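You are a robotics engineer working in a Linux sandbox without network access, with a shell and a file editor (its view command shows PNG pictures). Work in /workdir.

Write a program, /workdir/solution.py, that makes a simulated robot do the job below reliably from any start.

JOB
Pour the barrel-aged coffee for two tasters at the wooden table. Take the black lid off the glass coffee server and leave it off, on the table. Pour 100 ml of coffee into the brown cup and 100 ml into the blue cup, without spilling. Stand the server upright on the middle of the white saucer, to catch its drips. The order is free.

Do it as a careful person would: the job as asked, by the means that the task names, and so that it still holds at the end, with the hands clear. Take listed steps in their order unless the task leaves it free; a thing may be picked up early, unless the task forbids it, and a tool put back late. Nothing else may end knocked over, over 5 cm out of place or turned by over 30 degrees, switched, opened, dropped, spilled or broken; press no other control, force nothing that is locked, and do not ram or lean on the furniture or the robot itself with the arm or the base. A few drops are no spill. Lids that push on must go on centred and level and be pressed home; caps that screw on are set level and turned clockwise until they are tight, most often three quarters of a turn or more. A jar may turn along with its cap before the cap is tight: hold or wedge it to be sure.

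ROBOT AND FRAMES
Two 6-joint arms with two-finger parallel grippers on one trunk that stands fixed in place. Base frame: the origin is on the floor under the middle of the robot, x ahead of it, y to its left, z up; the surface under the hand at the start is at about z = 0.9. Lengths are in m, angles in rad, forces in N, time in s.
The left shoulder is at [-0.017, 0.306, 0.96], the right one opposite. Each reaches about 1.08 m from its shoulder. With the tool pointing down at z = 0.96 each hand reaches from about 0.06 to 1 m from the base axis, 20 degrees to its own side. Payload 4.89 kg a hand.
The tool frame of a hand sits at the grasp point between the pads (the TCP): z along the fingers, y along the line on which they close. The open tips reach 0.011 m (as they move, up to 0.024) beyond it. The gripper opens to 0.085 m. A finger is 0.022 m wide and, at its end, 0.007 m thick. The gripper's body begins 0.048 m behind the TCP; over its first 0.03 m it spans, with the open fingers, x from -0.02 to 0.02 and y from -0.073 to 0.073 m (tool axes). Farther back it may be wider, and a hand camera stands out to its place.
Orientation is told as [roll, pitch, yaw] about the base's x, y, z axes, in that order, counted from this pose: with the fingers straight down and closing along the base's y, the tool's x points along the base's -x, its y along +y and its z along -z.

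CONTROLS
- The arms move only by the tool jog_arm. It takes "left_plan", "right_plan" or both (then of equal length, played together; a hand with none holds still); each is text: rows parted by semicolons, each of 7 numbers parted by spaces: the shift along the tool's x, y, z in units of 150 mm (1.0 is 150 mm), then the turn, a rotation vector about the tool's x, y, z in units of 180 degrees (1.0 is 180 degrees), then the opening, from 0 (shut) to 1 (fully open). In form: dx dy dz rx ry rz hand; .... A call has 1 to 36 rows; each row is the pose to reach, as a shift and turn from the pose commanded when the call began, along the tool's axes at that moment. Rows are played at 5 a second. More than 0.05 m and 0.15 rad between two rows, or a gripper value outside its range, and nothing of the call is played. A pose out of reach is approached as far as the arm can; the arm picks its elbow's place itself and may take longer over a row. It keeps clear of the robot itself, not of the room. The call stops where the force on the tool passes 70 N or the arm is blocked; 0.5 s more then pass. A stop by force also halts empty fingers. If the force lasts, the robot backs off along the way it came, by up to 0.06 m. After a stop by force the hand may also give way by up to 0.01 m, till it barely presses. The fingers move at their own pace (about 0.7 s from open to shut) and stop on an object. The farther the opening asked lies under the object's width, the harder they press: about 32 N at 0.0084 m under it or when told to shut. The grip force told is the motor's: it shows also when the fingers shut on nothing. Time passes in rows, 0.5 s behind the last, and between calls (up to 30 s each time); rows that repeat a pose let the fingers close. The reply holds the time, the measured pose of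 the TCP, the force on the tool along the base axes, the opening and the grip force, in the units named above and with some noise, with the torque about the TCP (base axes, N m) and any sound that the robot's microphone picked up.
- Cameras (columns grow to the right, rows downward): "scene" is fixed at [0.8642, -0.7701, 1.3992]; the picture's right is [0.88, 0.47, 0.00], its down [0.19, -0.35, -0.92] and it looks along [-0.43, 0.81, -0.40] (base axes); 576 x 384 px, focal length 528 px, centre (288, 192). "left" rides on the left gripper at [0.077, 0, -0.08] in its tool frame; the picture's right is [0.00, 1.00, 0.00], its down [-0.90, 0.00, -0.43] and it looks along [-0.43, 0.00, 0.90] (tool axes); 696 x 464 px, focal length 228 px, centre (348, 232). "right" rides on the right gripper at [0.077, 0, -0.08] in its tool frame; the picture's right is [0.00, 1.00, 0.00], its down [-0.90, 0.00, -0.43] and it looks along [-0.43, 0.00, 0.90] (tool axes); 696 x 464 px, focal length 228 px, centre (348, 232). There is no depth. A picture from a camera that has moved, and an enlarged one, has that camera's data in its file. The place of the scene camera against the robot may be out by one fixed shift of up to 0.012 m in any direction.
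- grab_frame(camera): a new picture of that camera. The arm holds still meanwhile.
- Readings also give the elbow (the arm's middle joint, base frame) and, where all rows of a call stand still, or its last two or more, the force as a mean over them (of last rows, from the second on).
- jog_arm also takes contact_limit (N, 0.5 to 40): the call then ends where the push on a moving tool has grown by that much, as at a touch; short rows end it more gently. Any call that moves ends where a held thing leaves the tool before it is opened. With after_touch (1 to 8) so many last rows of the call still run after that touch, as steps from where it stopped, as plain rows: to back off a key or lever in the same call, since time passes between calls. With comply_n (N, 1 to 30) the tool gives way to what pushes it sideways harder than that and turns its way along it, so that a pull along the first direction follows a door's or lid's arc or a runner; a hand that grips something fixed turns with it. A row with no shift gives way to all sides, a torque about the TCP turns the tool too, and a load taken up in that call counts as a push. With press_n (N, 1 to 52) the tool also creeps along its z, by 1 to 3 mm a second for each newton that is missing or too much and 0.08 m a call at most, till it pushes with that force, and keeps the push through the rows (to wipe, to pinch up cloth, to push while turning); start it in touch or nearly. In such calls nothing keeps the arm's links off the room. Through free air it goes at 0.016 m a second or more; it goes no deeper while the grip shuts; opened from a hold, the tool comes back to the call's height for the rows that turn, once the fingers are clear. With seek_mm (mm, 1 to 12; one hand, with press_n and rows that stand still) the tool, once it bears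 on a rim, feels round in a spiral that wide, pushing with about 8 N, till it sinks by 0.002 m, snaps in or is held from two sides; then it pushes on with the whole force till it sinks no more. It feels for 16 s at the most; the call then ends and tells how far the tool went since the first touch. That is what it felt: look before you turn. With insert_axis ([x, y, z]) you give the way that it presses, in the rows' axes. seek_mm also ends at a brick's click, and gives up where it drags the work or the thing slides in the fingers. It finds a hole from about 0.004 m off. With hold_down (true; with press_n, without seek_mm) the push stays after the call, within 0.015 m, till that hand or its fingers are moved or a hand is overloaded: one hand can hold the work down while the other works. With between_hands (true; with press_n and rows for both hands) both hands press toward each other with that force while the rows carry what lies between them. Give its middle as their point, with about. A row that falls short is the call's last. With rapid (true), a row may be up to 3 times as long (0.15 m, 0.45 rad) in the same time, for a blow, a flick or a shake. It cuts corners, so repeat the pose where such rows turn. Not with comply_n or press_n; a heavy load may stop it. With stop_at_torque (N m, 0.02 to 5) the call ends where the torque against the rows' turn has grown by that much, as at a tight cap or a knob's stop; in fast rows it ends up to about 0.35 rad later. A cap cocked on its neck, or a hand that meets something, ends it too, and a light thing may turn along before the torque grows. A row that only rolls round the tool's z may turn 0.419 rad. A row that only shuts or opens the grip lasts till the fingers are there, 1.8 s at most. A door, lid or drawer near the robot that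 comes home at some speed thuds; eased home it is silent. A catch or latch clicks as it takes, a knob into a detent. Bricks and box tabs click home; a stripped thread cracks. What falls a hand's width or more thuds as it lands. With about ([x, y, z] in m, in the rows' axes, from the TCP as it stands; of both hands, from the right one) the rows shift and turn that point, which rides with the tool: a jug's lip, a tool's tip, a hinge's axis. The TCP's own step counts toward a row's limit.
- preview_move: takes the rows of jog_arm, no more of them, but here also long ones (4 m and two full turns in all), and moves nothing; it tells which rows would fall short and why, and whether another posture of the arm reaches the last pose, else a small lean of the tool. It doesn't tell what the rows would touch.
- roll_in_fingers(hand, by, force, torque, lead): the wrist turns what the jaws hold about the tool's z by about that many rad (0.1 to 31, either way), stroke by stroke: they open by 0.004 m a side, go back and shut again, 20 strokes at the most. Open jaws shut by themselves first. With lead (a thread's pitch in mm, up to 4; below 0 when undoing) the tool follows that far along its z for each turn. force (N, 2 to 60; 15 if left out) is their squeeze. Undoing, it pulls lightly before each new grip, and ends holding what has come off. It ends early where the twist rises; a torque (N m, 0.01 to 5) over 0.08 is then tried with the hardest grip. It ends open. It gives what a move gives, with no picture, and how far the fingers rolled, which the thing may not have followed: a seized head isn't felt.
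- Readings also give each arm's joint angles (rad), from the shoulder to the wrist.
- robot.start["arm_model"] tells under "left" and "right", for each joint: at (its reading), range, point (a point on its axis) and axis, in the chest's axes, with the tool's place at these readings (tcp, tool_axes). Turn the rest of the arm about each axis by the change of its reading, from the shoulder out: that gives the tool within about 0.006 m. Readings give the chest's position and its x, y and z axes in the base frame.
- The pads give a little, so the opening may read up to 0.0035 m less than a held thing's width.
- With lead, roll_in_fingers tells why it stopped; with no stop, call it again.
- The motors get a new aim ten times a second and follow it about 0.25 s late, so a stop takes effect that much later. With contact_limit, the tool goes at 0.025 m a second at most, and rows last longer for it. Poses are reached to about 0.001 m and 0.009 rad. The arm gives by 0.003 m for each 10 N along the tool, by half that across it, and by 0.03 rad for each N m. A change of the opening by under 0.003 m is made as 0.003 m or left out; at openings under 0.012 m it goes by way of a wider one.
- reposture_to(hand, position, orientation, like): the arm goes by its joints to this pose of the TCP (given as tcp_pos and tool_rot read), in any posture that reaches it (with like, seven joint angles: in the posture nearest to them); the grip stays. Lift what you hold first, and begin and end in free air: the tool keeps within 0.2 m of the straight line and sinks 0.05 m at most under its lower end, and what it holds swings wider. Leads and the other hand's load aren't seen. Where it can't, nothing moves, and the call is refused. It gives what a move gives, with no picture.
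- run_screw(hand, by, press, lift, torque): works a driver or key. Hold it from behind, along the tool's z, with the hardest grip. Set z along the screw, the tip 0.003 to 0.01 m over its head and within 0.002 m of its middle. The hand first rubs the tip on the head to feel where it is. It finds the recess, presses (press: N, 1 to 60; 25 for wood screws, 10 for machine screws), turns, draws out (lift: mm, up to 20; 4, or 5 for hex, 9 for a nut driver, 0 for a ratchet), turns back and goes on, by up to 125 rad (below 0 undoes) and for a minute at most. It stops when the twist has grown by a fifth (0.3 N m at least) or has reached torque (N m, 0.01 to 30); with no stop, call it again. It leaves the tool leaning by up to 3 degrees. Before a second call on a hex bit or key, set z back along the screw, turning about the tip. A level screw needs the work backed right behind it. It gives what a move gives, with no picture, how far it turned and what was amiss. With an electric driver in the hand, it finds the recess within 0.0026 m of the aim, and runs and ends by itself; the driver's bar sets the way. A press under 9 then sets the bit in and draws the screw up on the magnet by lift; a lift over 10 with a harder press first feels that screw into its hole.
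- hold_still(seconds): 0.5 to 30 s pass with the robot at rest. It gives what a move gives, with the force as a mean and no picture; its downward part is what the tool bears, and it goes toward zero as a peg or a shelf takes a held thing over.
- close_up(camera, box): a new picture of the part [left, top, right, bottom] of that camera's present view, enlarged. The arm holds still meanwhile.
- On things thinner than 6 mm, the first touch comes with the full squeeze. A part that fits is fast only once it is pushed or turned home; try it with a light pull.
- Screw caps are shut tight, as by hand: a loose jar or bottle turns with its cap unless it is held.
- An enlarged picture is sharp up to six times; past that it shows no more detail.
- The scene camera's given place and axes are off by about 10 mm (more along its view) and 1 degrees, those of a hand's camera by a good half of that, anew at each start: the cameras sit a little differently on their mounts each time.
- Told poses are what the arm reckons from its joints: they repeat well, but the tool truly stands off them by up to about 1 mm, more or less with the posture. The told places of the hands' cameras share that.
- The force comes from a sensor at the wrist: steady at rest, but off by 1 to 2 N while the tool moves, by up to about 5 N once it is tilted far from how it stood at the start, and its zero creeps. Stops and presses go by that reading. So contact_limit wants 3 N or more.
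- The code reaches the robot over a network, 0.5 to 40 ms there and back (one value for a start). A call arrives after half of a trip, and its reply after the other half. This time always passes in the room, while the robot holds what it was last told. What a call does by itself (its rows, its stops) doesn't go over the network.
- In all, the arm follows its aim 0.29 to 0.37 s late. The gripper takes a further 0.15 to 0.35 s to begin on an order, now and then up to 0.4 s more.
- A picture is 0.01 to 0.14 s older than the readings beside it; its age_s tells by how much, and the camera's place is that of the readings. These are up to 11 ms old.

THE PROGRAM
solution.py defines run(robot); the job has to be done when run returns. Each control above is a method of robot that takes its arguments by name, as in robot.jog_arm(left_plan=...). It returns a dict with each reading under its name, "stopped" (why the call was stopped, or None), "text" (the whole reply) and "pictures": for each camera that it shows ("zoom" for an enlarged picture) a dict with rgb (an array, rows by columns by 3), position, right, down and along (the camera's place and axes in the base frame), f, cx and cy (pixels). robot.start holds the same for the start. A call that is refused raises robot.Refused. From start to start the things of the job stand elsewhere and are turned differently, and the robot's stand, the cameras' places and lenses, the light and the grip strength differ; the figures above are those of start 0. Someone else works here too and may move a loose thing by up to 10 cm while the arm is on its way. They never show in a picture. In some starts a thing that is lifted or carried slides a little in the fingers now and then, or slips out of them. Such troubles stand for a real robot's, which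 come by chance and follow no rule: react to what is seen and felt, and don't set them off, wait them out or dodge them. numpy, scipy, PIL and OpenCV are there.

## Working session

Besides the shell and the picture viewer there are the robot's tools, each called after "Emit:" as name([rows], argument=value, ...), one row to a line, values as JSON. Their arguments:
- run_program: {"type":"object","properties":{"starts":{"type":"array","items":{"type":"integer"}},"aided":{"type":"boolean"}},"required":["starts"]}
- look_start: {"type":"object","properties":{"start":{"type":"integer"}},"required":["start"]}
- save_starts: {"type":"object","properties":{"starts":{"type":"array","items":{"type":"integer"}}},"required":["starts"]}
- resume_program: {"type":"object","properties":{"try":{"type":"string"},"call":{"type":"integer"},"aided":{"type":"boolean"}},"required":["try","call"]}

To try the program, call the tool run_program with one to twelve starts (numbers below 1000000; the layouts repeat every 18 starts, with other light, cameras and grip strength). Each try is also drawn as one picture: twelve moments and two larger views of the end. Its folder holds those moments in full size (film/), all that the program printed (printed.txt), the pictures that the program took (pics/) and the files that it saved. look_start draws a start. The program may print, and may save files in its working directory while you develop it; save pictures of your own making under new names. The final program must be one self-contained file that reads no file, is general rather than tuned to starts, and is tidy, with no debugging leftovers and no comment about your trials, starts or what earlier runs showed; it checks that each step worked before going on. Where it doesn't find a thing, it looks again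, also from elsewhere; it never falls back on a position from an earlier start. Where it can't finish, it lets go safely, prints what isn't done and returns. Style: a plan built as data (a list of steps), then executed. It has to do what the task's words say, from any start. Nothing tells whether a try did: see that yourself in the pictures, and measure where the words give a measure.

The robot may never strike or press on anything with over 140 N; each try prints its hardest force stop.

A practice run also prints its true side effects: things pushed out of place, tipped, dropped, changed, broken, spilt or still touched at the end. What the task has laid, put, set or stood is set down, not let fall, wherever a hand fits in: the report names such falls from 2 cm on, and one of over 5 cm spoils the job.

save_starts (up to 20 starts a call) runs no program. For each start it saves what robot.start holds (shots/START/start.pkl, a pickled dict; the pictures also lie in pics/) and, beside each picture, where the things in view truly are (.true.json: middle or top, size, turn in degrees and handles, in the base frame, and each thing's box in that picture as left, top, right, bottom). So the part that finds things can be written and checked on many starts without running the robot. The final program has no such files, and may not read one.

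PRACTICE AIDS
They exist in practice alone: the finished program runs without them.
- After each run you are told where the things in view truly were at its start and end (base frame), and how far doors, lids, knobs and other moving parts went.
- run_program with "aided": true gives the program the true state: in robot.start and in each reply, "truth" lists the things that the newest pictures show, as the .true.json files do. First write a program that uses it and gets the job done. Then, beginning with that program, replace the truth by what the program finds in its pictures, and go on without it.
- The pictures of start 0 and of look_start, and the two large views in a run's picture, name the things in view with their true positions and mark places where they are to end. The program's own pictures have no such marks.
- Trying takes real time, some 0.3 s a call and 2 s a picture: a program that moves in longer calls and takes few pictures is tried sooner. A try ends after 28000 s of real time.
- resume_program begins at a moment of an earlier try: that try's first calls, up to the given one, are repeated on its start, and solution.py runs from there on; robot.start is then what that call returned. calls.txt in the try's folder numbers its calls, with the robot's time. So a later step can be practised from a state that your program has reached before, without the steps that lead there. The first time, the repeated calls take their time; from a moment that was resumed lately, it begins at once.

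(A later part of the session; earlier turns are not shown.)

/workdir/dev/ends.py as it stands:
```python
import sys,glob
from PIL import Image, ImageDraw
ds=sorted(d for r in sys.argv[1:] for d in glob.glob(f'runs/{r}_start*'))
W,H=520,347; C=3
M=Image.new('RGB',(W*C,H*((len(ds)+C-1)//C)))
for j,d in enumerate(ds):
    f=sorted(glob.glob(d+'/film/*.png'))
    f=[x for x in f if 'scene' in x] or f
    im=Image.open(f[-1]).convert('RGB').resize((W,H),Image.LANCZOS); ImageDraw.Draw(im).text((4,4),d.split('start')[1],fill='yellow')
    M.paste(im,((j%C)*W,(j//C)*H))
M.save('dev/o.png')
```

Emit:
run_program(starts=[1029,1030,1031,1032,1033,1034,1035,1036,1037,1038,1039,1040], aided=false)

```text
start 1029: the program ran to its end; ended at 495 s after 288 calls; force stops 0; side effects: none; picture: runs/068_start1029/film.png
truly, at the start (base frame, m): coffee server middle [0.634, 0.107, 0.96], turned -161.0 degrees; coffee cup middle [0.288, 0.05, 0.929], turned 121.0 degrees; coffee cup middle [0.345, 0.322, 0.929], turned 101.0 degrees; saucer middle [0.942, 0.055, 0.91], turned 58.0 degrees; coffee bag middle [0.508, 0.381, 0.992], turned 71.0 degrees; server lid middle [0.624, 0.103, 1.017], turned -161.0 degrees; kitchen scale middle [0.84, -0.23, 0.909], turned 90.0 degrees; teaspoon middle [0.83, 0.23, 0.907], turned 174.0 degrees
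truly, at the end (base frame, m): coffee server middle [0.945, 0.047, 0.97], turned 101.0 degrees; coffee cup middle [0.288, 0.05, 0.929], turned 122.0 degrees; coffee cup middle [0.345, 0.322, 0.929], turned 101.0 degrees; saucer middle [0.942, 0.055, 0.91], turned 58.0 degrees; coffee bag middle [0.508, 0.381, 0.992], turned 71.0 degrees
truly, parts that move: kitchen scale tare button slides from 0 (shut) to 2 (open) mm: -0 at the start, -0 to -0 on the way, -0 at the end
Could not pour 100 ml into one cup: the server did not come to stand where it should.
A cup holds 101 ml.
A cup holds 100 ml.
Done.

start 1030: the program ran to its end; ended at 362 s after 213 calls; force stops 0; side effects: none; picture: runs/068_start1030/film.png
truly, at the start (base frame, m): coffee server middle [0.53, -0.143, 0.96], turned 85.0 degrees; coffee cup middle [0.397, -0.08, 0.929], turned -88.0 degrees; coffee cup middle [0.431, 0.251, 0.929], turned -178.0 degrees; saucer middle [0.829, 0.116, 0.91], turned -83.0 degrees; server lid middle [0.531, -0.132, 1.017], turned 85.0 degrees; coffee bag middle [0.592, 0.381, 0.992], turned 71.0 degrees; kitchen scale middle [0.84, -0.18, 0.909], turned 90.0 degrees
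truly, at the end (base frame, m): coffee server middle [0.836, 0.11, 0.97], turned 121.0 degrees; coffee cup middle [0.397, -0.08, 0.929], turned -88.0 degrees; coffee cup middle [0.431, 0.251, 0.929], turned -178.0 degrees; saucer middle [0.829, 0.116, 0.91], turned -84.0 degrees; coffee bag middle [0.592, 0.381, 0.992], turned 71.0 degrees
truly, parts that move: kitchen scale tare button slides from 0 (shut) to 2 (open) mm: -0 at the start, -0 to -0 on the way, -0 at the end
A cup holds 100 ml.
A cup holds 99 ml.
Done.

start 1031: the program ran to its end; ended at 373 s after 219 calls; force stops 0; side effects: none; picture: runs/068_start1031/film.png
truly, at the start (base frame, m): coffee server middle [0.377, -0.104, 0.96], turned 27.0 degrees; coffee cup middle [0.395, 0.2, 0.929], turned -3.0 degrees; coffee cup middle [0.727, -0.034, 0.929], turned -134.0 degrees; saucer middle [1.002, 0.078, 0.91], turned -114.0 degrees; server lid middle [0.387, -0.099, 1.017], turned 27.0 degrees; coffee bag middle [0.563, 0.331, 0.992], turned 71.0 degrees
truly, at the end (base frame, m): coffee server middle [0.999, 0.069, 0.971], turned 62.0 degrees; coffee cup middle [0.395, 0.2, 0.929], turned -3.0 degrees; coffee cup middle [0.727, -0.034, 0.929], turned -134.0 degrees; saucer middle [1.002, 0.079, 0.91], turned -115.0 degrees; server lid middle [0.462, -0.244, 0.911], turned 27.0 degrees; coffee bag middle [0.563, 0.331, 0.992], turned 71.0 degrees
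truly, parts that move: kitchen scale tare button slides from 0 (shut) to 2 (open) mm: -0 at the start, -0 to -0 on the way, -0 at the end
A cup holds 100 ml.
A cup holds 99 ml.
Done.

start 1032: the program ran to its end; ended at 458 s after 266 calls; force stops 0; side effects: none; picture: runs/068_start1032/film.png
truly, at the start (base frame, m): coffee server middle [0.509, -0.3, 0.96], turned -11.0 degrees; coffee cup middle [0.352, -0.095, 0.929], turned 146.0 degrees; coffee cup middle [0.727, 0.043, 0.929], turned -87.0 degrees; saucer middle [0.971, -0.024, 0.91], turned -124.0 degrees; coffee bag middle [0.508, 0.218, 0.992], turned 71.0 degrees; server lid middle [0.52, -0.302, 1.017], turned -11.0 degrees
truly, at the end (base frame, m): coffee server middle [0.962, -0.016, 0.971], turned -41.0 degrees; coffee cup middle [0.352, -0.095, 0.929], turned 146.0 degrees; coffee cup middle [0.727, 0.043, 0.929], turned -87.0 degrees; saucer middle [0.97, -0.023, 0.91], turned -122.0 degrees; coffee bag middle [0.508, 0.218, 0.992], turned 71.0 degrees
truly, parts that move: kitchen scale tare button slides from 0 (shut) to 2 (open) mm: -0 at the start, -0 to -0 on the way, -0 at the end
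A cup holds 101 ml.
A cup holds 99 ml.
Done.

start 1033: the program ran to its end; ended at 490 s after 296 calls; force stops 0; side effects: none; picture: runs/068_start1033/film.png
truly, at the start (base frame, m): coffee server middle [0.797, 0.154, 0.96], turned -128.0 degrees; coffee cup middle [1.036, -0.084, 0.929], turned 116.0 degrees; coffee cup middle [0.791, -0.211, 0.929], turned 40.0 degrees; saucer middle [0.385, -0.077, 0.91], turned -128.0 degrees; teaspoon middle [0.57, -0.33, 0.907], turned -6.0 degrees; kitchen scale tare button middle [0.474, 0.075, 0.919], slid to -0.0 (shut 0.0, open 0.002); kitchen scale middle [0.56, 0.13, 0.909], turned -90.0 degrees
truly, at the end (base frame, m): coffee server middle [0.386, -0.088, 0.971], turned 101.0 degrees; coffee cup middle [1.036, -0.084, 0.929], turned 116.0 degrees; coffee cup middle [0.791, -0.211, 0.929], turned 40.0 degrees; saucer middle [0.385, -0.077, 0.91], turned -129.0 degrees
truly, parts that move: kitchen scale tare button slides from 0 (shut) to 2 (open) mm: -0 at the start, -0 to -0 on the way, -0 at the end
A cup holds 99 ml.
A cup holds 100 ml.
Done.

start 1034: the program ran to its end; ended at 363 s after 215 calls; force stops 0; side effects: none; picture: runs/068_start1034/film.png
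truly, at the start (base frame, m): coffee server middle [0.6, -0.295, 0.96], turned 65.0 degrees; coffee cup middle [0.294, 0.101, 0.929], turned 159.0 degrees; coffee cup middle [0.542, 0.154, 0.929], turned -172.0 degrees; saucer middle [0.984, -0.04, 0.91], turned 75.0 degrees; coffee bag middle [0.508, 0.289, 0.992], turned 71.0 degrees; server lid middle [0.605, -0.285, 1.017], turned 65.0 degrees
truly, at the end (base frame, m): coffee server middle [0.986, -0.047, 0.97], turned 101.0 degrees; coffee cup middle [0.294, 0.101, 0.929], turned 160.0 degrees; coffee cup middle [0.542, 0.154, 0.929], turned -172.0 degrees; saucer middle [0.983, -0.039, 0.91], turned 74.0 degrees; coffee bag middle [0.508, 0.289, 0.992], turned 71.0 degrees
truly, parts that move: kitchen scale tare button slides from 0 (shut) to 2 (open) mm: -0 at the start, -0 to -0 on the way, -0 at the end
A cup holds 98 ml.
A cup holds 100 ml.
Done.

start 1035: the program ran to its end; ended at 426 s after 263 calls; force stops 0; side effects: none; picture: runs/068_start1035/film.png
truly, at the start (base frame, m): coffee server middle [0.531, -0.04, 0.96], turned -137.0 degrees; coffee cup middle [0.295, -0.042, 0.929], turned -40.0 degrees; coffee cup middle [0.571, 0.166, 0.929], turned -99.0 degrees; saucer middle [0.8, -0.018, 0.91], turned 95.0 degrees; server lid middle [0.523, -0.048, 1.017], turned -137.0 degrees; coffee bag middle [0.422, 0.331, 0.992], turned 71.0 degrees
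truly, at the end (base frame, m): coffee server middle [0.792, -0.011, 0.971], turned -50.0 degrees; coffee cup middle [0.295, -0.042, 0.929], turned -40.0 degrees; coffee cup middle [0.571, 0.166, 0.929], turned -99.0 degrees; saucer middle [0.8, -0.018, 0.91], turned 95.0 degrees; coffee bag middle [0.422, 0.331, 0.992], turned 71.0 degrees
truly, parts that move: kitchen scale tare button slides from 0 (shut) to 2 (open) mm: -0 at the start, -0 to -0 on the way, -0 at the end
A cup holds 100 ml.
A cup holds 99 ml.
Done.

start 1036: the program ran to its end; ended at 443 s after 268 calls; force stops 0; side effects: none; picture: runs/068_start1036/film.png
truly, at the start (base frame, m): coffee server middle [0.409, -0.12, 0.96], turned 131.0 degrees; coffee cup middle [0.404, 0.229, 0.929], turned -19.0 degrees; coffee cup middle [0.424, 0.067, 0.929], turned -178.0 degrees; saucer middle [0.941, 0.073, 0.91], turned -58.0 degrees; server lid middle [0.402, -0.112, 1.017], turned 131.0 degrees; coffee bag middle [0.549, 0.381, 0.992], turned 71.0 degrees
truly, at the end (base frame, m): coffee server middle [0.945, 0.068, 0.97], turned 120.0 degrees; coffee cup middle [0.404, 0.229, 0.929], turned -19.0 degrees; coffee cup middle [0.424, 0.067, 0.929], turned -178.0 degrees; saucer middle [0.94, 0.074, 0.91], turned -60.0 degrees; coffee bag middle [0.549, 0.381, 0.992], turned 71.0 degrees
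truly, parts that move: kitchen scale tare button slides from 0 (shut) to 2 (open) mm: -0 at the start, -0 to -0 on the way, -0 at the end
A cup holds 100 ml.
A cup holds 100 ml.
Done.

start 1037: the program ran to its end; ended at 548 s after 340 calls; force stops 0; side effects: none; picture: runs/068_start1037/film.png
truly, at the start (base frame, m): coffee server middle [0.907, 0.151, 0.96], turned 152.0 degrees; coffee cup middle [1.002, -0.046, 0.929], turned -35.0 degrees; coffee cup middle [1.03, -0.216, 0.929], turned 11.0 degrees; saucer middle [0.397, 0.02, 0.91], turned 76.0 degrees; kitchen scale tare button middle [0.474, 0.175, 0.919], slid to -0.0 (shut 0.0, open 0.002); kitchen scale middle [0.56, 0.23, 0.909], turned -90.0 degrees; teaspoon middle [0.57, -0.23, 0.907], turned -6.0 degrees
truly, at the end (base frame, m): coffee server middle [0.407, 0.026, 0.971], turned -150.0 degrees; coffee cup middle [1.002, -0.046, 0.929], turned -35.0 degrees; coffee cup middle [1.03, -0.216, 0.929], turned 11.0 degrees; saucer middle [0.397, 0.019, 0.91], turned 75.0 degrees; kitchen scale tare button middle [0.474, 0.175, 0.919], slid to -0.0 (shut 0.0, open 0.002); kitchen scale middle [0.56, 0.23, 0.909], turned -90.0 degrees
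truly, parts that move: kitchen scale tare button slides from 0 (shut) to 2 (open) mm: -0 at the start, -0 to -0 on the way, -0 at the end
A cup holds 100 ml.
A cup holds 98 ml.
Done.

start 1038: the program ran to its end; ended at 366 s after 223 calls; force stops 0; side effects: none; picture: runs/068_start1038/film.png
truly, at the start (base frame, m): coffee server middle [0.52, -0.073, 0.96], turned 132.0 degrees; coffee cup middle [0.308, 0.008, 0.929], turned -172.0 degrees; coffee cup middle [0.688, 0.127, 0.929], turned 90.0 degrees; saucer middle [0.857, -0.049, 0.91], turned -1.0 degrees; coffee bag middle [0.508, 0.217, 0.992], turned 71.0 degrees; server lid middle [0.513, -0.065, 1.017], turned 133.0 degrees
truly, at the end (base frame, m): coffee server middle [0.861, -0.059, 0.971], turned 111.0 degrees; coffee cup middle [0.308, 0.008, 0.929], turned -172.0 degrees; coffee cup middle [0.688, 0.127, 0.929], turned 90.0 degrees; saucer middle [0.857, -0.049, 0.91], turned -2.0 degrees; coffee bag middle [0.508, 0.217, 0.992], turned 71.0 degrees
truly, parts that move: kitchen scale tare button slides from 0 (shut) to 2 (open) mm: -0 at the start, -0 to -0 on the way, -0 at the end
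A cup holds 99 ml.
A cup holds 99 ml.
Done.

start 1039: the program ran to its end; ended at 502 s after 315 calls; force stops 0; side effects: none; picture: runs/068_start1039/film.png
truly, at the start (base frame, m): coffee server middle [0.571, -0.244, 0.96], turned 169.0 degrees; coffee cup middle [0.292, 0.061, 0.929], turned -154.0 degrees; coffee cup middle [0.64, 0.115, 0.929], turned 128.0 degrees; saucer middle [1.059, 0.11, 0.91], turned 64.0 degrees; server lid middle [0.56, -0.242, 1.017], turned 170.0 degrees; coffee bag middle [0.542, 0.331, 0.992], turned 71.0 degrees
truly, at the end (base frame, m): coffee server middle [1.05, 0.106, 0.97], turned 28.0 degrees; coffee cup middle [0.292, 0.061, 0.929], turned -154.0 degrees; coffee cup middle [0.64, 0.115, 0.929], turned 128.0 degrees; saucer middle [1.059, 0.11, 0.91], turned 63.0 degrees; server lid middle [0.399, -0.24, 0.911], turned 170.0 degrees; coffee bag middle [0.542, 0.331, 0.992], turned 71.0 degrees
truly, parts that move: kitchen scale tare button slides from 0 (shut) to 2 (open) mm: -0 at the start, -0 to -0 on the way, -0 at the end
A cup holds 98 ml.
A cup holds 100 ml.
Done.

start 1040: the program ran to its end; ended at 439 s after 259 calls; force stops 0; side effects: none; picture: runs/068_start1040/film.png
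truly, at the start (base frame, m): coffee server middle [0.87, 0.207, 0.96], turned 117.0 degrees; coffee cup middle [0.977, -0.024, 0.929], turned -43.0 degrees; coffee cup middle [0.754, 0.029, 0.929], turned -171.0 degrees; saucer middle [0.282, -0.075, 0.91], turned -90.0 degrees; kitchen scale middle [0.56, 0.23, 0.909], turned -90.0 degrees; kitchen scale tare button middle [0.474, 0.175, 0.919], slid to -0.0 (shut 0.0, open 0.002); teaspoon middle [0.57, -0.23, 0.907], turned -6.0 degrees; server lid middle [0.865, 0.217, 1.017], turned 117.0 degrees
truly, at the end (base frame, m): coffee server middle [0.287, -0.084, 0.971], turned 110.0 degrees; coffee cup middle [0.977, -0.024, 0.929], turned -43.0 degrees; coffee cup middle [0.754, 0.029, 0.929], turned -171.0 degrees; saucer middle [0.282, -0.075, 0.91], turned -91.0 degrees; kitchen scale tare button middle [0.474, 0.175, 0.919], slid to -0.0 (shut 0.0, open 0.002); kitchen scale middle [0.56, 0.23, 0.909], turned -90.0 degrees
truly, parts that move: kitchen scale tare button slides from 0 (shut) to 2 (open) mm: -0 at the start, -0 to -0 on the way, -0 at the end
A cup holds 99 ml.
A cup holds 99 ml.
Done.
```

```bash
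cd /workdir && md5sum solution.py dev/final_068.py && python3 dev/lint.py && python3 dev/ends.py 068 && ls -la dev/o.png
```

```text
5068b4bacfb27038325595e3bc5e8bdb  solution.py
5068b4bacfb27038325595e3bc5e8bdb  dev/final_068.py
unused def run
-rw-r--r-- 1 agent agent 2590777 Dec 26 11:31 dev/o.png
```

View /workdir/dev/o.png

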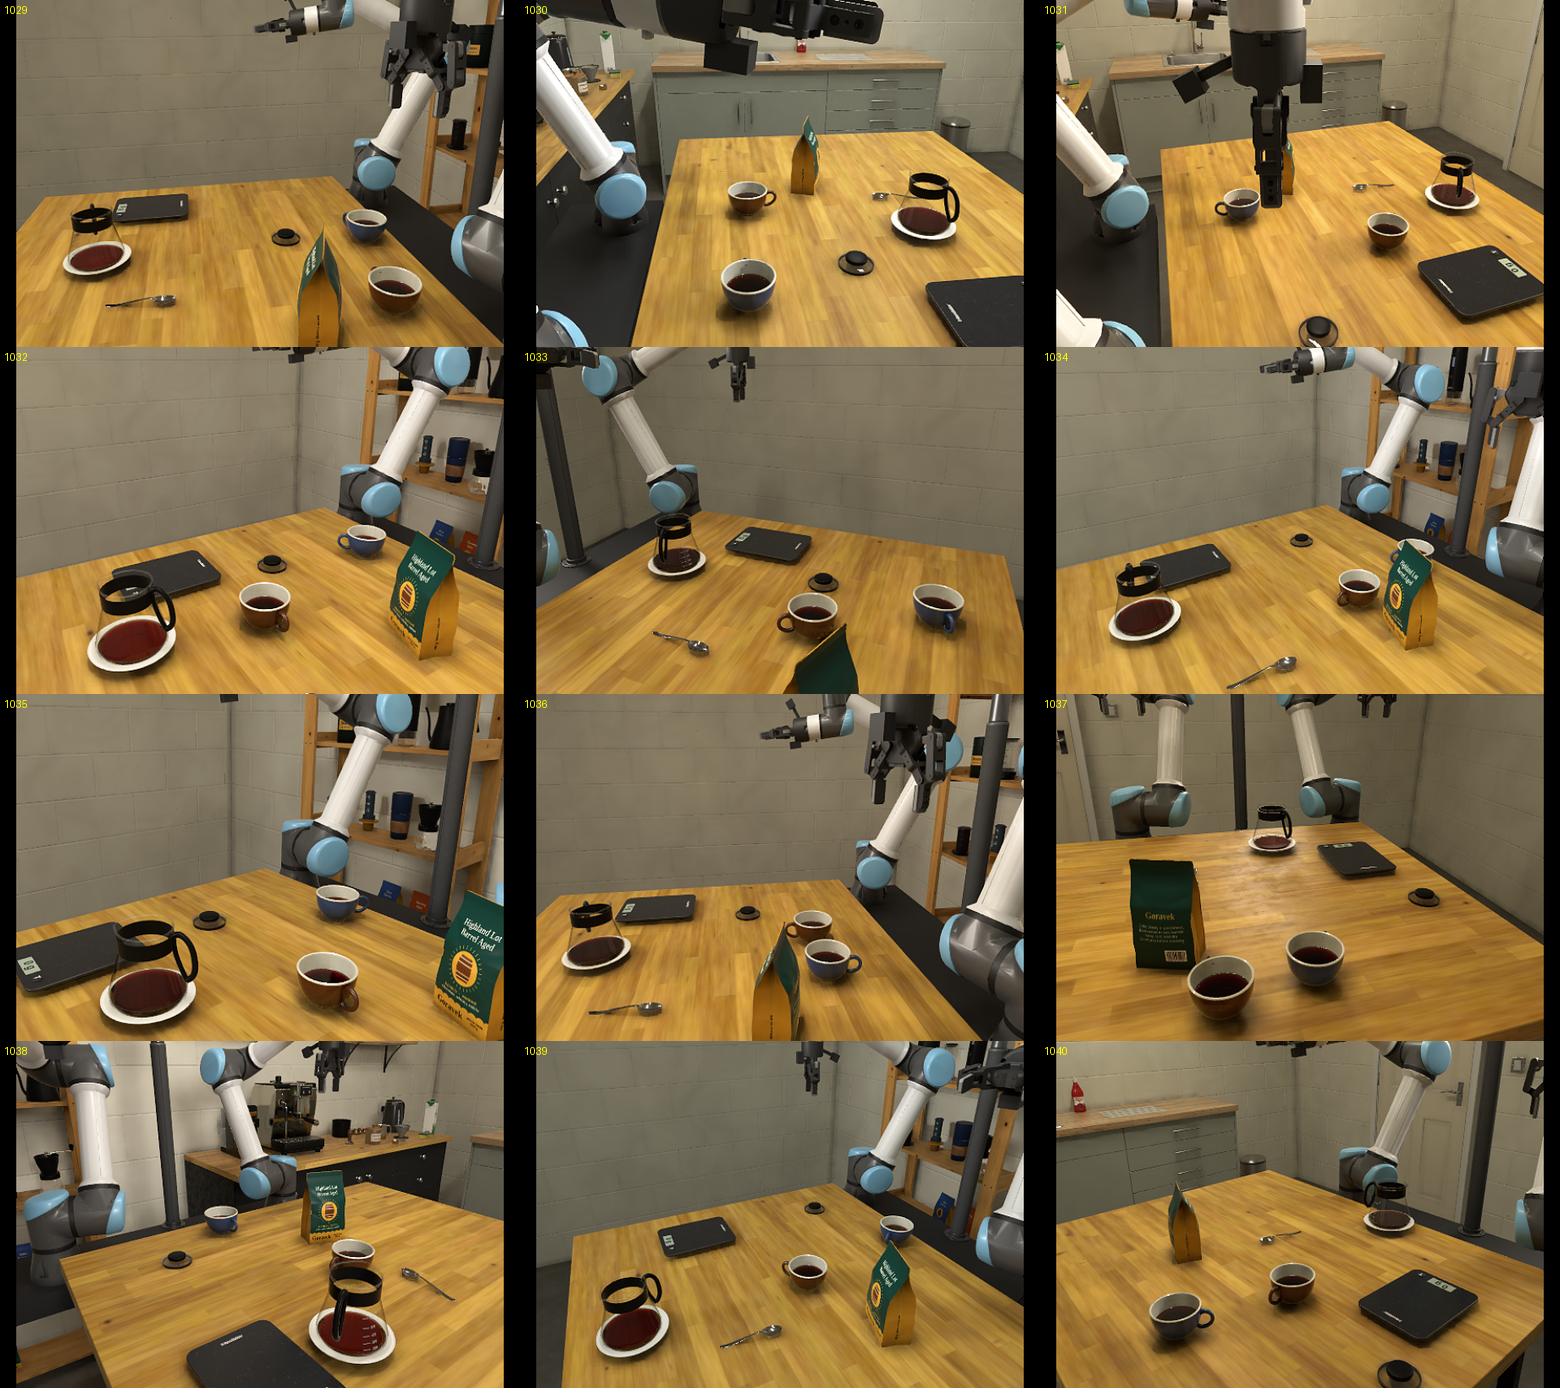

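Emit:
run_program(starts=[1041,1042,1043,1044,1045,1046])

```text
start 1041: the program ran to its end; ended at 376 s after 228 calls; force stops 0; side effects: none; picture: runs/069_start1041/film.png
truly, at the start (base frame, m): coffee server middle [0.427, -0.207, 0.96], turned 19.0 degrees; coffee cup middle [0.447, -0.024, 0.929], turned 47.0 degrees; coffee cup middle [0.37, 0.139, 0.929], turned -177.0 degrees; saucer middle [0.773, 0.0, 0.91], turned 33.0 degrees; server lid middle [0.437, -0.203, 1.017], turned 19.0 degrees; coffee bag middle [0.508, 0.196, 0.992], turned 71.0 degrees
truly, at the end (base frame, m): coffee server middle [0.774, -0.013, 0.971], turned 92.0 degrees; coffee cup middle [0.447, -0.024, 0.929], turned 47.0 degrees; coffee cup middle [0.37, 0.139, 0.929], turned -177.0 degrees; saucer middle [0.773, 0.0, 0.91], turned 33.0 degrees; server lid middle [0.582, -0.278, 0.911], turned 19.0 degrees
truly, parts that move: kitchen scale tare button slides from 0 (shut) to 2 (open) mm: -0 at the start, -0 to -0 on the way, -0 at the end
A cup holds 100 ml.
A cup holds 100 ml.
Done.

start 1042: the program ran to its end; ended at 379 s after 228 calls; force stops 0; side effects: none; picture: runs/069_start1042/film.png
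truly, at the start (base frame, m): coffee server middle [0.457, -0.208, 0.96], turned -77.0 degrees; coffee cup middle [0.4, 0.188, 0.929], turned -161.0 degrees; coffee cup middle [0.657, 0.043, 0.929], turned 112.0 degrees; saucer middle [0.963, 0.058, 0.91], turned 47.0 degrees; server lid middle [0.459, -0.219, 1.017], turned -77.0 degrees; coffee bag middle [0.559, 0.331, 0.992], turned 71.0 degrees
truly, at the end (base frame, m): coffee server middle [0.954, 0.063, 0.971], turned -38.0 degrees; coffee cup middle [0.4, 0.188, 0.929], turned -161.0 degrees; coffee cup middle [0.657, 0.043, 0.929], turned 112.0 degrees; saucer middle [0.964, 0.058, 0.91], turned 48.0 degrees; coffee bag middle [0.559, 0.331, 0.992], turned 71.0 degrees
truly, parts that move: kitchen scale tare button slides from 0 (shut) to 2 (open) mm: -0 at the start, -0 to -0 on the way, -0 at the end
A cup holds 100 ml.
A cup holds 100 ml.
Done.

start 1043: the program ran to its end; ended at 450 s after 273 calls; force stops 0; side effects: none; picture: runs/069_start1043/film.png
truly, at the start (base frame, m): coffee server middle [0.442, -0.155, 0.96], turned -13.0 degrees; coffee cup middle [0.279, 0.354, 0.929], turned -116.0 degrees; coffee cup middle [0.567, 0.155, 0.929], turned -154.0 degrees; saucer middle [0.965, 0.057, 0.91], turned -44.0 degrees; server lid middle [0.453, -0.158, 1.017], turned -13.0 degrees; coffee bag middle [0.508, 0.367, 0.992], turned 71.0 degrees
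truly, at the end (base frame, m): coffee server middle [0.968, 0.047, 0.971], turned 103.0 degrees; coffee cup middle [0.279, 0.354, 0.929], turned -116.0 degrees; coffee cup middle [0.567, 0.155, 0.929], turned -154.0 degrees; saucer middle [0.965, 0.057, 0.91], turned -44.0 degrees; coffee bag middle [0.508, 0.367, 0.992], turned 71.0 degrees
truly, parts that move: kitchen scale tare button slides from 0 (shut) to 2 (open) mm: -0 at the start, -0 to -0 on the way, -0 at the end
A cup holds 99 ml.
A cup holds 100 ml.
Done.

start 1044: the program ran to its end; ended at 446 s after 276 calls; force stops 0; side effects: none; picture: runs/069_start1044/film.png
truly, at the start (base frame, m): coffee server middle [0.525, -0.284, 0.96], turned 171.0 degrees; coffee cup middle [0.335, -0.238, 0.929], turned 143.0 degrees; coffee cup middle [0.36, 0.107, 0.929], turned -69.0 degrees; saucer middle [0.718, 0.096, 0.91], turned -116.0 degrees; server lid middle [0.514, -0.282, 1.017], turned 171.0 degrees; coffee bag middle [0.508, 0.242, 0.992], turned 71.0 degrees
truly, at the end (base frame, m): coffee server middle [0.714, 0.107, 0.971], turned -55.0 degrees; coffee cup middle [0.335, -0.238, 0.929], turned 143.0 degrees; coffee cup middle [0.36, 0.107, 0.929], turned -69.0 degrees; saucer middle [0.718, 0.095, 0.91], turned -115.0 degrees; coffee bag middle [0.508, 0.242, 0.992], turned 71.0 degrees
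truly, parts that move: kitchen scale tare button slides from 0 (shut) to 2 (open) mm: -0 at the start, -0 to -0 on the way, -0 at the end
A cup holds 101 ml.
A cup holds 101 ml.
Done.

start 1045: the program ran to its end; ended at 522 s after 300 calls; force stops 0; side effects: none; picture: runs/069_start1045/film.png
truly, at the start (base frame, m): coffee server middle [0.764, 0.206, 0.96], turned 105.0 degrees; coffee cup middle [0.981, 0.033, 0.929], turned 128.0 degrees; coffee cup middle [0.695, -0.121, 0.929], turned -81.0 degrees; saucer middle [0.366, -0.048, 0.91], turned 10.0 degrees; kitchen scale tare button middle [0.474, 0.175, 0.919], slid to -0.0 (shut 0.0, open 0.002); kitchen scale middle [0.56, 0.23, 0.909], turned -90.0 degrees; server lid middle [0.761, 0.217, 1.017], turned 105.0 degrees; teaspoon middle [0.57, -0.23, 0.907], turned -6.0 degrees
truly, at the end (base frame, m): coffee server middle [0.371, -0.057, 0.971], turned 111.0 degrees; coffee cup middle [0.981, 0.033, 0.929], turned 128.0 degrees; coffee cup middle [0.695, -0.121, 0.929], turned -81.0 degrees; saucer middle [0.366, -0.048, 0.91], turned 9.0 degrees; kitchen scale tare button middle [0.474, 0.175, 0.919], slid to -0.0 (shut 0.0, open 0.002); kitchen scale middle [0.56, 0.23, 0.909], turned -90.0 degrees
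truly, parts that move: kitchen scale tare button slides from 0 (shut) to 2 (open) mm: -0 at the start, -0 to -0 on the way, -0 at the end
A cup holds 101 ml.
A cup holds 101 ml.
Could not stand the server on the middle of the saucer: the server does not sit well in the hand.
Done.

start 1046: the program ran to its end; ended at 439 s after 265 calls; force stops 0; side effects: none; picture: runs/069_start1046/film.png
truly, at the start (base frame, m): coffee server middle [0.507, -0.285, 0.96], turned 68.0 degrees; coffee cup middle [0.273, 0.108, 0.929], turned 83.0 degrees; coffee cup middle [0.687, 0.069, 0.929], turned -88.0 degrees; saucer middle [1.032, 0.16, 0.91], turned 122.0 degrees; server lid middle [0.511, -0.275, 1.017], turned 68.0 degrees; coffee bag middle [0.565, 0.331, 0.992], turned 71.0 degrees
truly, at the end (base frame, m): coffee server middle [1.028, 0.15, 0.971], turned 60.0 degrees; coffee cup middle [0.273, 0.108, 0.929], turned 83.0 degrees; coffee cup middle [0.687, 0.069, 0.929], turned -88.0 degrees; saucer middle [1.033, 0.16, 0.91], turned 122.0 degrees; coffee bag middle [0.565, 0.331, 0.992], turned 71.0 degrees; server lid middle [0.437, -0.133, 0.911], turned 64.0 degrees
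truly, parts that move: kitchen scale tare button slides from 0 (shut) to 2 (open) mm: -0 at the start, -0 to -0 on the way, -0 at the end
A cup holds 98 ml.
A cup holds 99 ml.
Done.
```

```bash
cd /workdir && ls; ls -d */068* 2>/dev/null; find . -path '*068*' -name printed.txt | head -20; grep -n "did not come to stand" solution.py
```

```text
build.sh
dev
pics
runs
shots
solution.py
src
src_037
start0
runs/068_start1029
runs/068_start1030
runs/068_start1031
runs/068_start1032
runs/068_start1033
runs/068_start1034
runs/068_start1035
runs/068_start1036
runs/068_start1037
runs/068_start1038
runs/068_start1039
runs/068_start1040
./runs/068_start1033/printed.txt
./runs/068_start1038/printed.txt
./runs/068_start1037/printed.txt
./runs/068_start1031/printed.txt
./runs/068_start1040/printed.txt
./runs/068_start1039/printed.txt
./runs/068_start1029/printed.txt
./runs/068_start1032/printed.txt
./runs/068_start1034/printed.txt
./runs/068_start1035/printed.txt
./runs/068_start1036/printed.txt
./runs/068_start1030/printed.txt
1462:        raise Trouble("the server did not come to stand where it should")
```

```bash
cd /workdir && cat runs/068_start1029/printed.txt; echo ----; cat runs/069_start1045/printed.txt; echo ----; sed -n 1280,1624p solution.py
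```

```text
Could not pour 100 ml into one cup: the server did not come to stand where it should.
A cup holds 101 ml.
A cup holds 100 ml.
Done.
----
A cup holds 101 ml.
A cup holds 101 ml.
Could not stand the server on the middle of the saucer: the server does not sit well in the hand.
Done.
----
                raise Trouble("the server hangs on its lid")
            body.follow(hand, np.array([up(0.03) @ pose(shift) @ taken, up(0.02) @ laid]), CALM)
        finally:
            if body.width(hand) > 0.03:
                body.shift(hand, (laid[2, 3] - 0.02 - body.tool(hand)[2, 3]) * Z, SLOW, touch=4)
            body.grip(hand, KNOB_OPENING)
        self.rise(hand, 0.12)
        self.lid = spot([body.look(hand)], "lid", cells_near(pose(shift) @ self.server, 0.03))
        if self.lid is None:
            raise Trouble("the lid is not seen on the table")

    # ------------------------------------------------------------ holding the server

    def reach_handle(self, hold):
        """Bring the fingers round the handle and shut them."""
        body, hand, entry = self.body, hold.hand, hold.grip @ hold.untwist
        self.park(other(hand))
        body.opening[hand] = FULL_OPENING
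        above = hold.entering(up(np.array([[0.1], [0.06], [0.03], [0.0]])) @ self.server)
        self.travel(hand, above[np.argmax(self.space(hand).ease(above).clip(max=0.02))])
        self.check_server(hand)
        body.line(hand, self.server @ entry @ back(STAND_OFF))
        self.check_server(hand)
        tool = self.server @ entry
        body.settle(hand, tool @ back(STAND_OFF))
        try:
            for opening, distance in hold.stages:
                body.grip(hand, opening)
                aim = tool @ back(distance)
                if body.line(hand, aim, SLOW, touch=6) and norm(offset(body.tool(hand), aim)[:3]) > 0.005:
                    raise Trouble("a finger met the handle")
                if not 0.007 < body.grip(hand, 0) < 0.0145:
                    raise Trouble("the handle is not between the fingers")
            body.line(hand, body.tool(hand) @ np.linalg.inv(hold.untwist), SLOW / 2)
        except Trouble:
            self.let_go(replace(hold, untwist=np.eye(4)))
            raise

    def let_go(self, hold):
        body, tool = self.body, self.body.tool(hold.hand) @ hold.untwist
        self.hold = None
        for (opening, _), (_, distance) in reversed(list(zip(hold.stages, ((0, STAND_OFF), *hold.stages)))):
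            body.grip(hold.hand, opening)
            body.line(hold.hand, tool @ back(distance), SLOW * 2)
        body.grip(hold.hand, FULL_OPENING)

    def held_server(self):
        return self.body.tool(self.hold.hand) @ np.linalg.inv(self.hold.grip)

    def swing(self, *views):
        """Measure how the server sits in the hand, by its own camera or in further views.

        Gives the angle by which it has swung out of the hook's pose; infinity if it is not seen."""
        expected = self.held_server()
        for view in (self.body.look(self.hold.hand), *views):
            frame, share = fit_held(view, expected @ self.lean)
            moved = np.linalg.inv(expected) @ frame
            if share > (0.15 if view.camera == self.hold.hand else 0.3) + 0.6 * norm(offset(self.lean, moved)[3:]):
                angle = norm(offset(self.hook.grip, np.linalg.inv(moved) @ self.hold.grip)[3:])
                righted = upright(moved @ HOOKED, (moved @ HOOKED)[2, 3]) @ np.linalg.inv(HOOKED)
                self.hold = replace(self.hold, grip=np.linalg.inv(righted) @ self.hold.grip)
                self.lean = np.linalg.inv(righted) @ moved
                return angle
        return np.inf

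    def check_swing(self, *views):
        if self.swing(*views) > LOOSE:
            self.tried_hooks[HOOKS.index(self.hook)] += 3
            raise Trouble("the server does not sit well in the hand")

    def pick_up_server(self):
        """Hook the handle in the way that makes the rest of the job safest."""
        ahead = self.chart.outlook(self.tried_hooks).min(1).reshape(-1, 3)
        if ahead.min() >= HOPELESS:
            raise Trouble("no hand reaches to where the server has to go")

        def risks_at(frames):
            return np.array([tightness(hold.ease_standing(self.work_space(hold.hand), frames)) + hold.risk
                             + risks[hold.branch(hold.joints(frames))] for hold, risks in zip(HOOKS, ahead)])

        if risks_at(self.server[None]).min() > ahead.min() + 1.5:
            self.slide_server(lambda frames: risks_at(frames).min(0))
        risks = risks_at(self.server[None])[:, 0]
        if risks.min() >= HOPELESS:
            raise Trouble("no hand gets at the handle")
        best = np.argmin(risks)
        self.tried_hooks[best] += 1
        self.hook, self.lean = HOOKS[best], np.eye(4)
        self.reach_handle(self.hook)
        self.hold = self.hook
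        self.body.shift(self.hook.hand, 0.025 * Z, SLOW / 2)
        self.body.wait(1.5)
        if self.swing() > rad(9):
            self.tried_hooks[best] += 3
            self.hold, self.lean = self.hook, np.eye(4)
            self.lower(self.server)
            raise Trouble("the server swings in the fingers")
        self.rise(self.hook.hand, 0.07)

    def slide_server(self, risk_at):
        """Slide and turn the standing server by its handle to where risk_at is least, if that is worth it."""
        if not on_table(self.server):
            return
        start = np.array([*self.server[:2, 3], azimuth_of(self.server)])
        ends = self.stands(0.075)
        ends = ends[apart(ends, self.server) < 0.25]
        moves = np.column_stack([ends[:, :2, 3] - start[:2], wrap(np.arctan2(ends[:, 1, 0], ends[:, 0, 0]) - start[2])])
        paths = start + moves[:, None] * np.linspace(0, 1, 12)[:, None]
        room = ndimage.map_coordinates(self.room(), np.moveaxis((paths[..., :2] - GRID[0, 0]) / CELL, -1, 0), order=1)
        paths = standing(*np.moveaxis(paths[room.min(1) > np.minimum(room[:, 0] - 0.002, 0.07)], -1, 0))
        risks = []
        for hold in SLIDING_HOLDS:
            coming, going = (hold.entering(paths[:, [end]]) for end in (0, -1))
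            chains = np.concatenate([coming, hold.joints(paths), going], 1)
            risks.append(hold.risk + tightness(self.work_space(hold.hand).chain_ease(chains)))
        usable = some(np.flatnonzero(np.isfinite(risks).any(0)), 400)
        if not len(usable):
            return
        effort = row_count(offset(self.server, paths[usable, -1]), np.array([0.1, 1.0]))
        totals = risk_at(paths[usable, -1]).clip(max=HOPELESS) + np.min(risks, 0)[usable] + 0.06 * effort
        if totals.min() + REGRIP > risk_at(self.server[None]):
            return
        best = usable[np.argmin(totals)]
        hold = SLIDING_HOLDS[np.argmin(risks, 0)[best]]
        self.reach_handle(hold)
        try:
            self.body.follow(hold.hand, up(0.001) @ paths[best, 1:] @ hold.grip, SLOW * 2)
        finally:
            self.server = upright(self.body.tool(hold.hand) @ np.linalg.inv(hold.grip), TABLE_Z)
            self.let_go(hold)
        self.check_server(hold.hand)
        self.park(hold.hand)

    def carry(self, frame):
        """Carry the server, upright, to a frame."""
        hold, now = self.hold, self.held_server()
        with suppress(NoWay):
            self.park(other(hold.hand))
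        space, shifts = self.space(hold.hand), vec(*combos(*[(-0.015, 0, 0.015)] * 3))
        ease = space.ease(hold.joints(pose(shifts) @ upright(now, now[2, 3])), hold.grip)
        start = np.array([*now[:3, 3] + shifts[np.argmax(ease.clip(max=ENOUGH) - 0.2 * norm(shifts))], azimuth_of(now)])
        nearest = wrap(azimuth_of(frame) - start[3])
        lowest = min(start[2], frame[2, 3]) - 0.001

        def joints(p):
            x, y, z, azimuth = np.moveaxis(p, -1, 0)
            return np.where(p[..., 2:3] > lowest, hold.joints(standing(x, y, azimuth, z)), np.nan)

        for angle in (nearest, nearest - 2 * np.pi * np.sign(nearest)):
            try:
                way = space.route(start, np.array([*frame[:3, 3], start[3] + angle]), joints,
                                  np.array([0.1, 0.1, 0.08, 0.4]), hold.grip)
            except NoWay:
                continue
            self.body.follow(hold.hand, forward(hold.hand, way), CALM)
            return
        raise NoWay("no clear way for the server")

    def hovering(self, frame):
        """The frame raised as far as the hold reaches with ease."""
        frames = up(np.array([[0.09], [0.065], [0.04]])) @ frame
        ease = self.work_space(self.hold.hand).ease(self.hold.joints(frames))
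        return frames[np.argmax(np.minimum(ease, 0.02))]

    def lower(self, frame, sag=0.0):
        """Lower the server till it stands at frame, and take the hand away. Where there is room, it is set level.

        It may hang lower than is known by up to sag."""
        body, hand, grip = self.body, self.hold.hand, self.hold.grip
        tools = between(frame @ np.linalg.inv(self.lean) @ grip, frame @ grip, 4)
        tools[:, :2, 3] += frame[:2, 3] - (tools @ np.linalg.inv(grip) @ self.lean)[:, :2, 3]
        ease = self.work_space(hand).ease(inverse(hand, self.hold.wrist, tools))
        tool = tools[np.argmax(ease.clip(max=ENOUGH))]
        body.line(hand, up(0.018 + sag) @ tool)
        body.settle(hand, up(0.018 + sag) @ tool)
        for force, leeway in ((5, 0.006), (10, 0.006 + sag)):
            touched = body.line(hand, up(-0.012) @ tool, SLOW / 2, touch=force)
            if touched and body.tool(hand)[2, 3] < tool[2, 3] + leeway:
                self.server = frame
                self.let_go(self.hold)
                return
        self.rise(hand, 0.06)
        raise Trouble("the server did not come to stand where it should")

    def set_down(self, frame, *views):
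        seen = np.isfinite(self.swing(*views))
        if not seen and not on_table(frame):
            raise Trouble("the server is not seen in the hand")
        self.lower(frame, 0.0 if seen else 0.02)
        self.check_server(self.hook.hand)

    def carry_on(self, stops, risk_of_way=0.03):
        """Carry the server to the one of these stops that best leads to the goals. Gives the stop and its frame."""
        hold, chart, q = self.hold, self.chart, self.body.joints(self.hold.hand)
        totals = chart.outlook(self.tried_hooks, chart.risks_with(hold)[hold.branch(q)])[-1]
        totals += risk_of_way * np.nan_to_num(norm(hold.joints(chart.frames) - q))
        order = np.argsort(totals)[:np.isfinite(totals).sum()]
        options = [i for stop in stops for i in order[chart.stops[order] == stop][:6]]
        for i in sorted(options, key=totals.item):
            with suppress(NoWay):
                self.carry(self.hovering(chart.frames[i]) if chart.stops[i] >= SAUCER else chart.frames[i])
                return chart.stops[i], chart.frames[i]
        raise Trouble("there is no clear way for the server")

    def stand_aside(self):
        """Stand the server on a wide spot near by, since it may swing further on its way."""
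        self.chart = Chart(self, self.goals, least_room=0.11)
        self.set_down(self.carry_on([TABLE], risk_of_way=0.5)[1])

    def bring_server(self):
        """Take the server over a next goal, standing it aside for new grips if need be. Gives goal and frame."""
        self.chart = self.chart or Chart(self, self.goals)
        for _ in range(4):
            if self.hold is None:
                self.pick_up_server()
            else:
                self.check_swing()
            hand = self.hold.hand
            stop, frame = self.carry_on([*self.goals, TABLE])
            if stop != TABLE:
                return stop, frame
            self.set_down(frame)
            self.park(hand)
        raise Trouble("no grip brings the server to where it has to go")

    # ------------------------------------------------------------ pouring and the saucer

    def pour(self):
        """Pour a portion into one of the cups that wait, while the other hand watches the level."""
        index, frame = self.bring_server()
        body, hand, planned = self.body, self.hold.hand, self.cups[index]
        space = self.watch_space(self.hold, tilted(frame, POUR_TILTS[::2]))
        cup, view = self.find_again(space, "cup", planned, ~cells_near(self.cups[1 - index], 0.06))
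        self.cups[index] = cup
        if apart(cup, planned) > 0.012:
            raise Trouble("the cup has been moved")
        frame = pose(cup[:3, 3] - planned[:3, 3]) @ frame
        self.poor_eyes.append(view.eye)
        self.check_swing(view)
        if self.work_space(hand, index).chain_ease(self.hold.joints(tilted(frame, POUR_TILTS)), self.hold.grip) < 0:
            raise Trouble("there is no room to pour")

        def tools(start, end, count=20):
            return tilted(frame, np.linspace(start, end, count)) @ self.hold.grip

        def measure(last=0.0):
            seen = coffee_in(body.zoom(view, cup[:3, 3] + 0.05 * Z, 0.06), cup, self.space(other(hand)).balls())
            if seen < last - 15:
                raise Trouble("the level in the cup is not seen clearly")
            return seen

        volume, tilt = measure(), self.dry_tilt
        try:
            body.follow(hand, tools(0, tilt), CALM * 0.7)
            volume = measure()
            while volume < PORTION - 2.5:
                if tilt > rad(108):
                    raise Trouble("the server gives no more")
                step = rad(np.clip(0.85 * (PORTION - volume) / np.interp(tilt, *FLOW), 0.3, 3.5))
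                path = tools(tilt, tilt + step, 2 + int(step / 0.015))
                tilt += step
                body.jog(hand, offset(path[0], path[1:]), rest=8)
                before, volume = volume, measure(volume)
                if volume > before + 1.5:
                    body.wait(4.5)  # coffee that still moves stands higher on the wall
                    volume = measure(volume)
                    self.dry_tilt = tilt - rad(3)
        finally:
            body.follow(hand, tools(np.arccos(min(self.held_server()[2, 2], 1)), 0), CALM)
        self.goals.remove(index)
        self.poor_eyes, self.tried_hooks[:] = [], 0
        print(f"A cup holds {volume:.0f} ml.")

    def on_middle(self):
        """Whether the server stands upright on the saucer's middle."""
        return self.hold is None and apart(self.server, self.saucer) < 0.013 and self.server[2, 2] > math.cos(rad(6))

    def stand_on_saucer(self):
        if self.on_middle():
            return
        _, frame = self.bring_server()
        hand, planned = self.hold.hand, self.saucer
        drawn_back = frame @ self.hold.grip @ back(STAND_OFF) @ np.linalg.inv(self.hold.grip)
        space = self.watch_space(self.hold, np.array([self.hovering(frame), frame, drawn_back]))
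        self.saucer, view = self.find_again(space, "saucer", planned)
        if apart(self.saucer, planned) > 0.012:
            raise Trouble("the saucer has been moved")
        self.set_down(standing(*self.saucer[:2, 3], azimuth_of(frame), ON_SAUCER), view)
        self.saucer, share = fit_outline([self.body.look(other(hand))], "saucer", self.saucer)
        if share < 0.25 or not self.on_middle():
            raise Trouble("the server is not seen upright on the saucer's middle")

    def clear_hands(self):
        if self.hold is not None:
            self.stand_aside()
        for hand in sorted(HANDS, key=lambda h: -self.body.tool(h)[2, 3]):
            self.park(hand)

    def regroup(self, afresh):
        """After trouble: look at everything anew, unless the server is safely in a hand and may stay there."""
        if self.hold is not None and self.body.width(self.hold.hand) < 0.005:
            self.let_go(self.hold)
        if self.hold is not None and (afresh or self.swing() > LOOSE):
            self.stand_aside()
        if self.hold is None:
            self.survey()
        self.chart = None


# ---------------------------------------------------------------- the plan

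PLAN = [
    ("find the server, the cups and the saucer", Job.find_things),
    ("take the lid off and lay it on the table", Job.take_lid_off),
    ("pour 100 ml into one cup", Job.pour),
    ("pour 100 ml into the other cup", Job.pour),
    ("stand the server on the middle of the saucer", Job.stand_on_saucer),
    ("let go and take the hands clear", Job.clear_hands),
]
TRIES, BUMPS = 7, 2


def attempt(job, name, step):
    """Do a step, after trouble again from a fresh look. Tells whether it has worked."""
    for count in range(TRIES):
        try:
            if count:
                job.regroup(afresh=count % 3 == 0)
            step(job)
            return True
        except (Trouble, ValueError) as trouble:  # ValueError: a fit or a choice had nothing to go on
            print(f"Could not {name}: {trouble}.")
            job.bumps += isinstance(trouble, Bump)
            if job.bumps >= BUMPS:
                break
    return False


def run(robot):
    job, undone = Job(robot), list(PLAN)
    while undone and attempt(job, *undone[0]):
        undone.pop(0)
    if len(undone) > 1 and attempt(job, *undone[-1]):
        undone.pop()
    print(f"Not done: {'; '.join(name for name, _ in undone)}." if undone else "Done.")
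```

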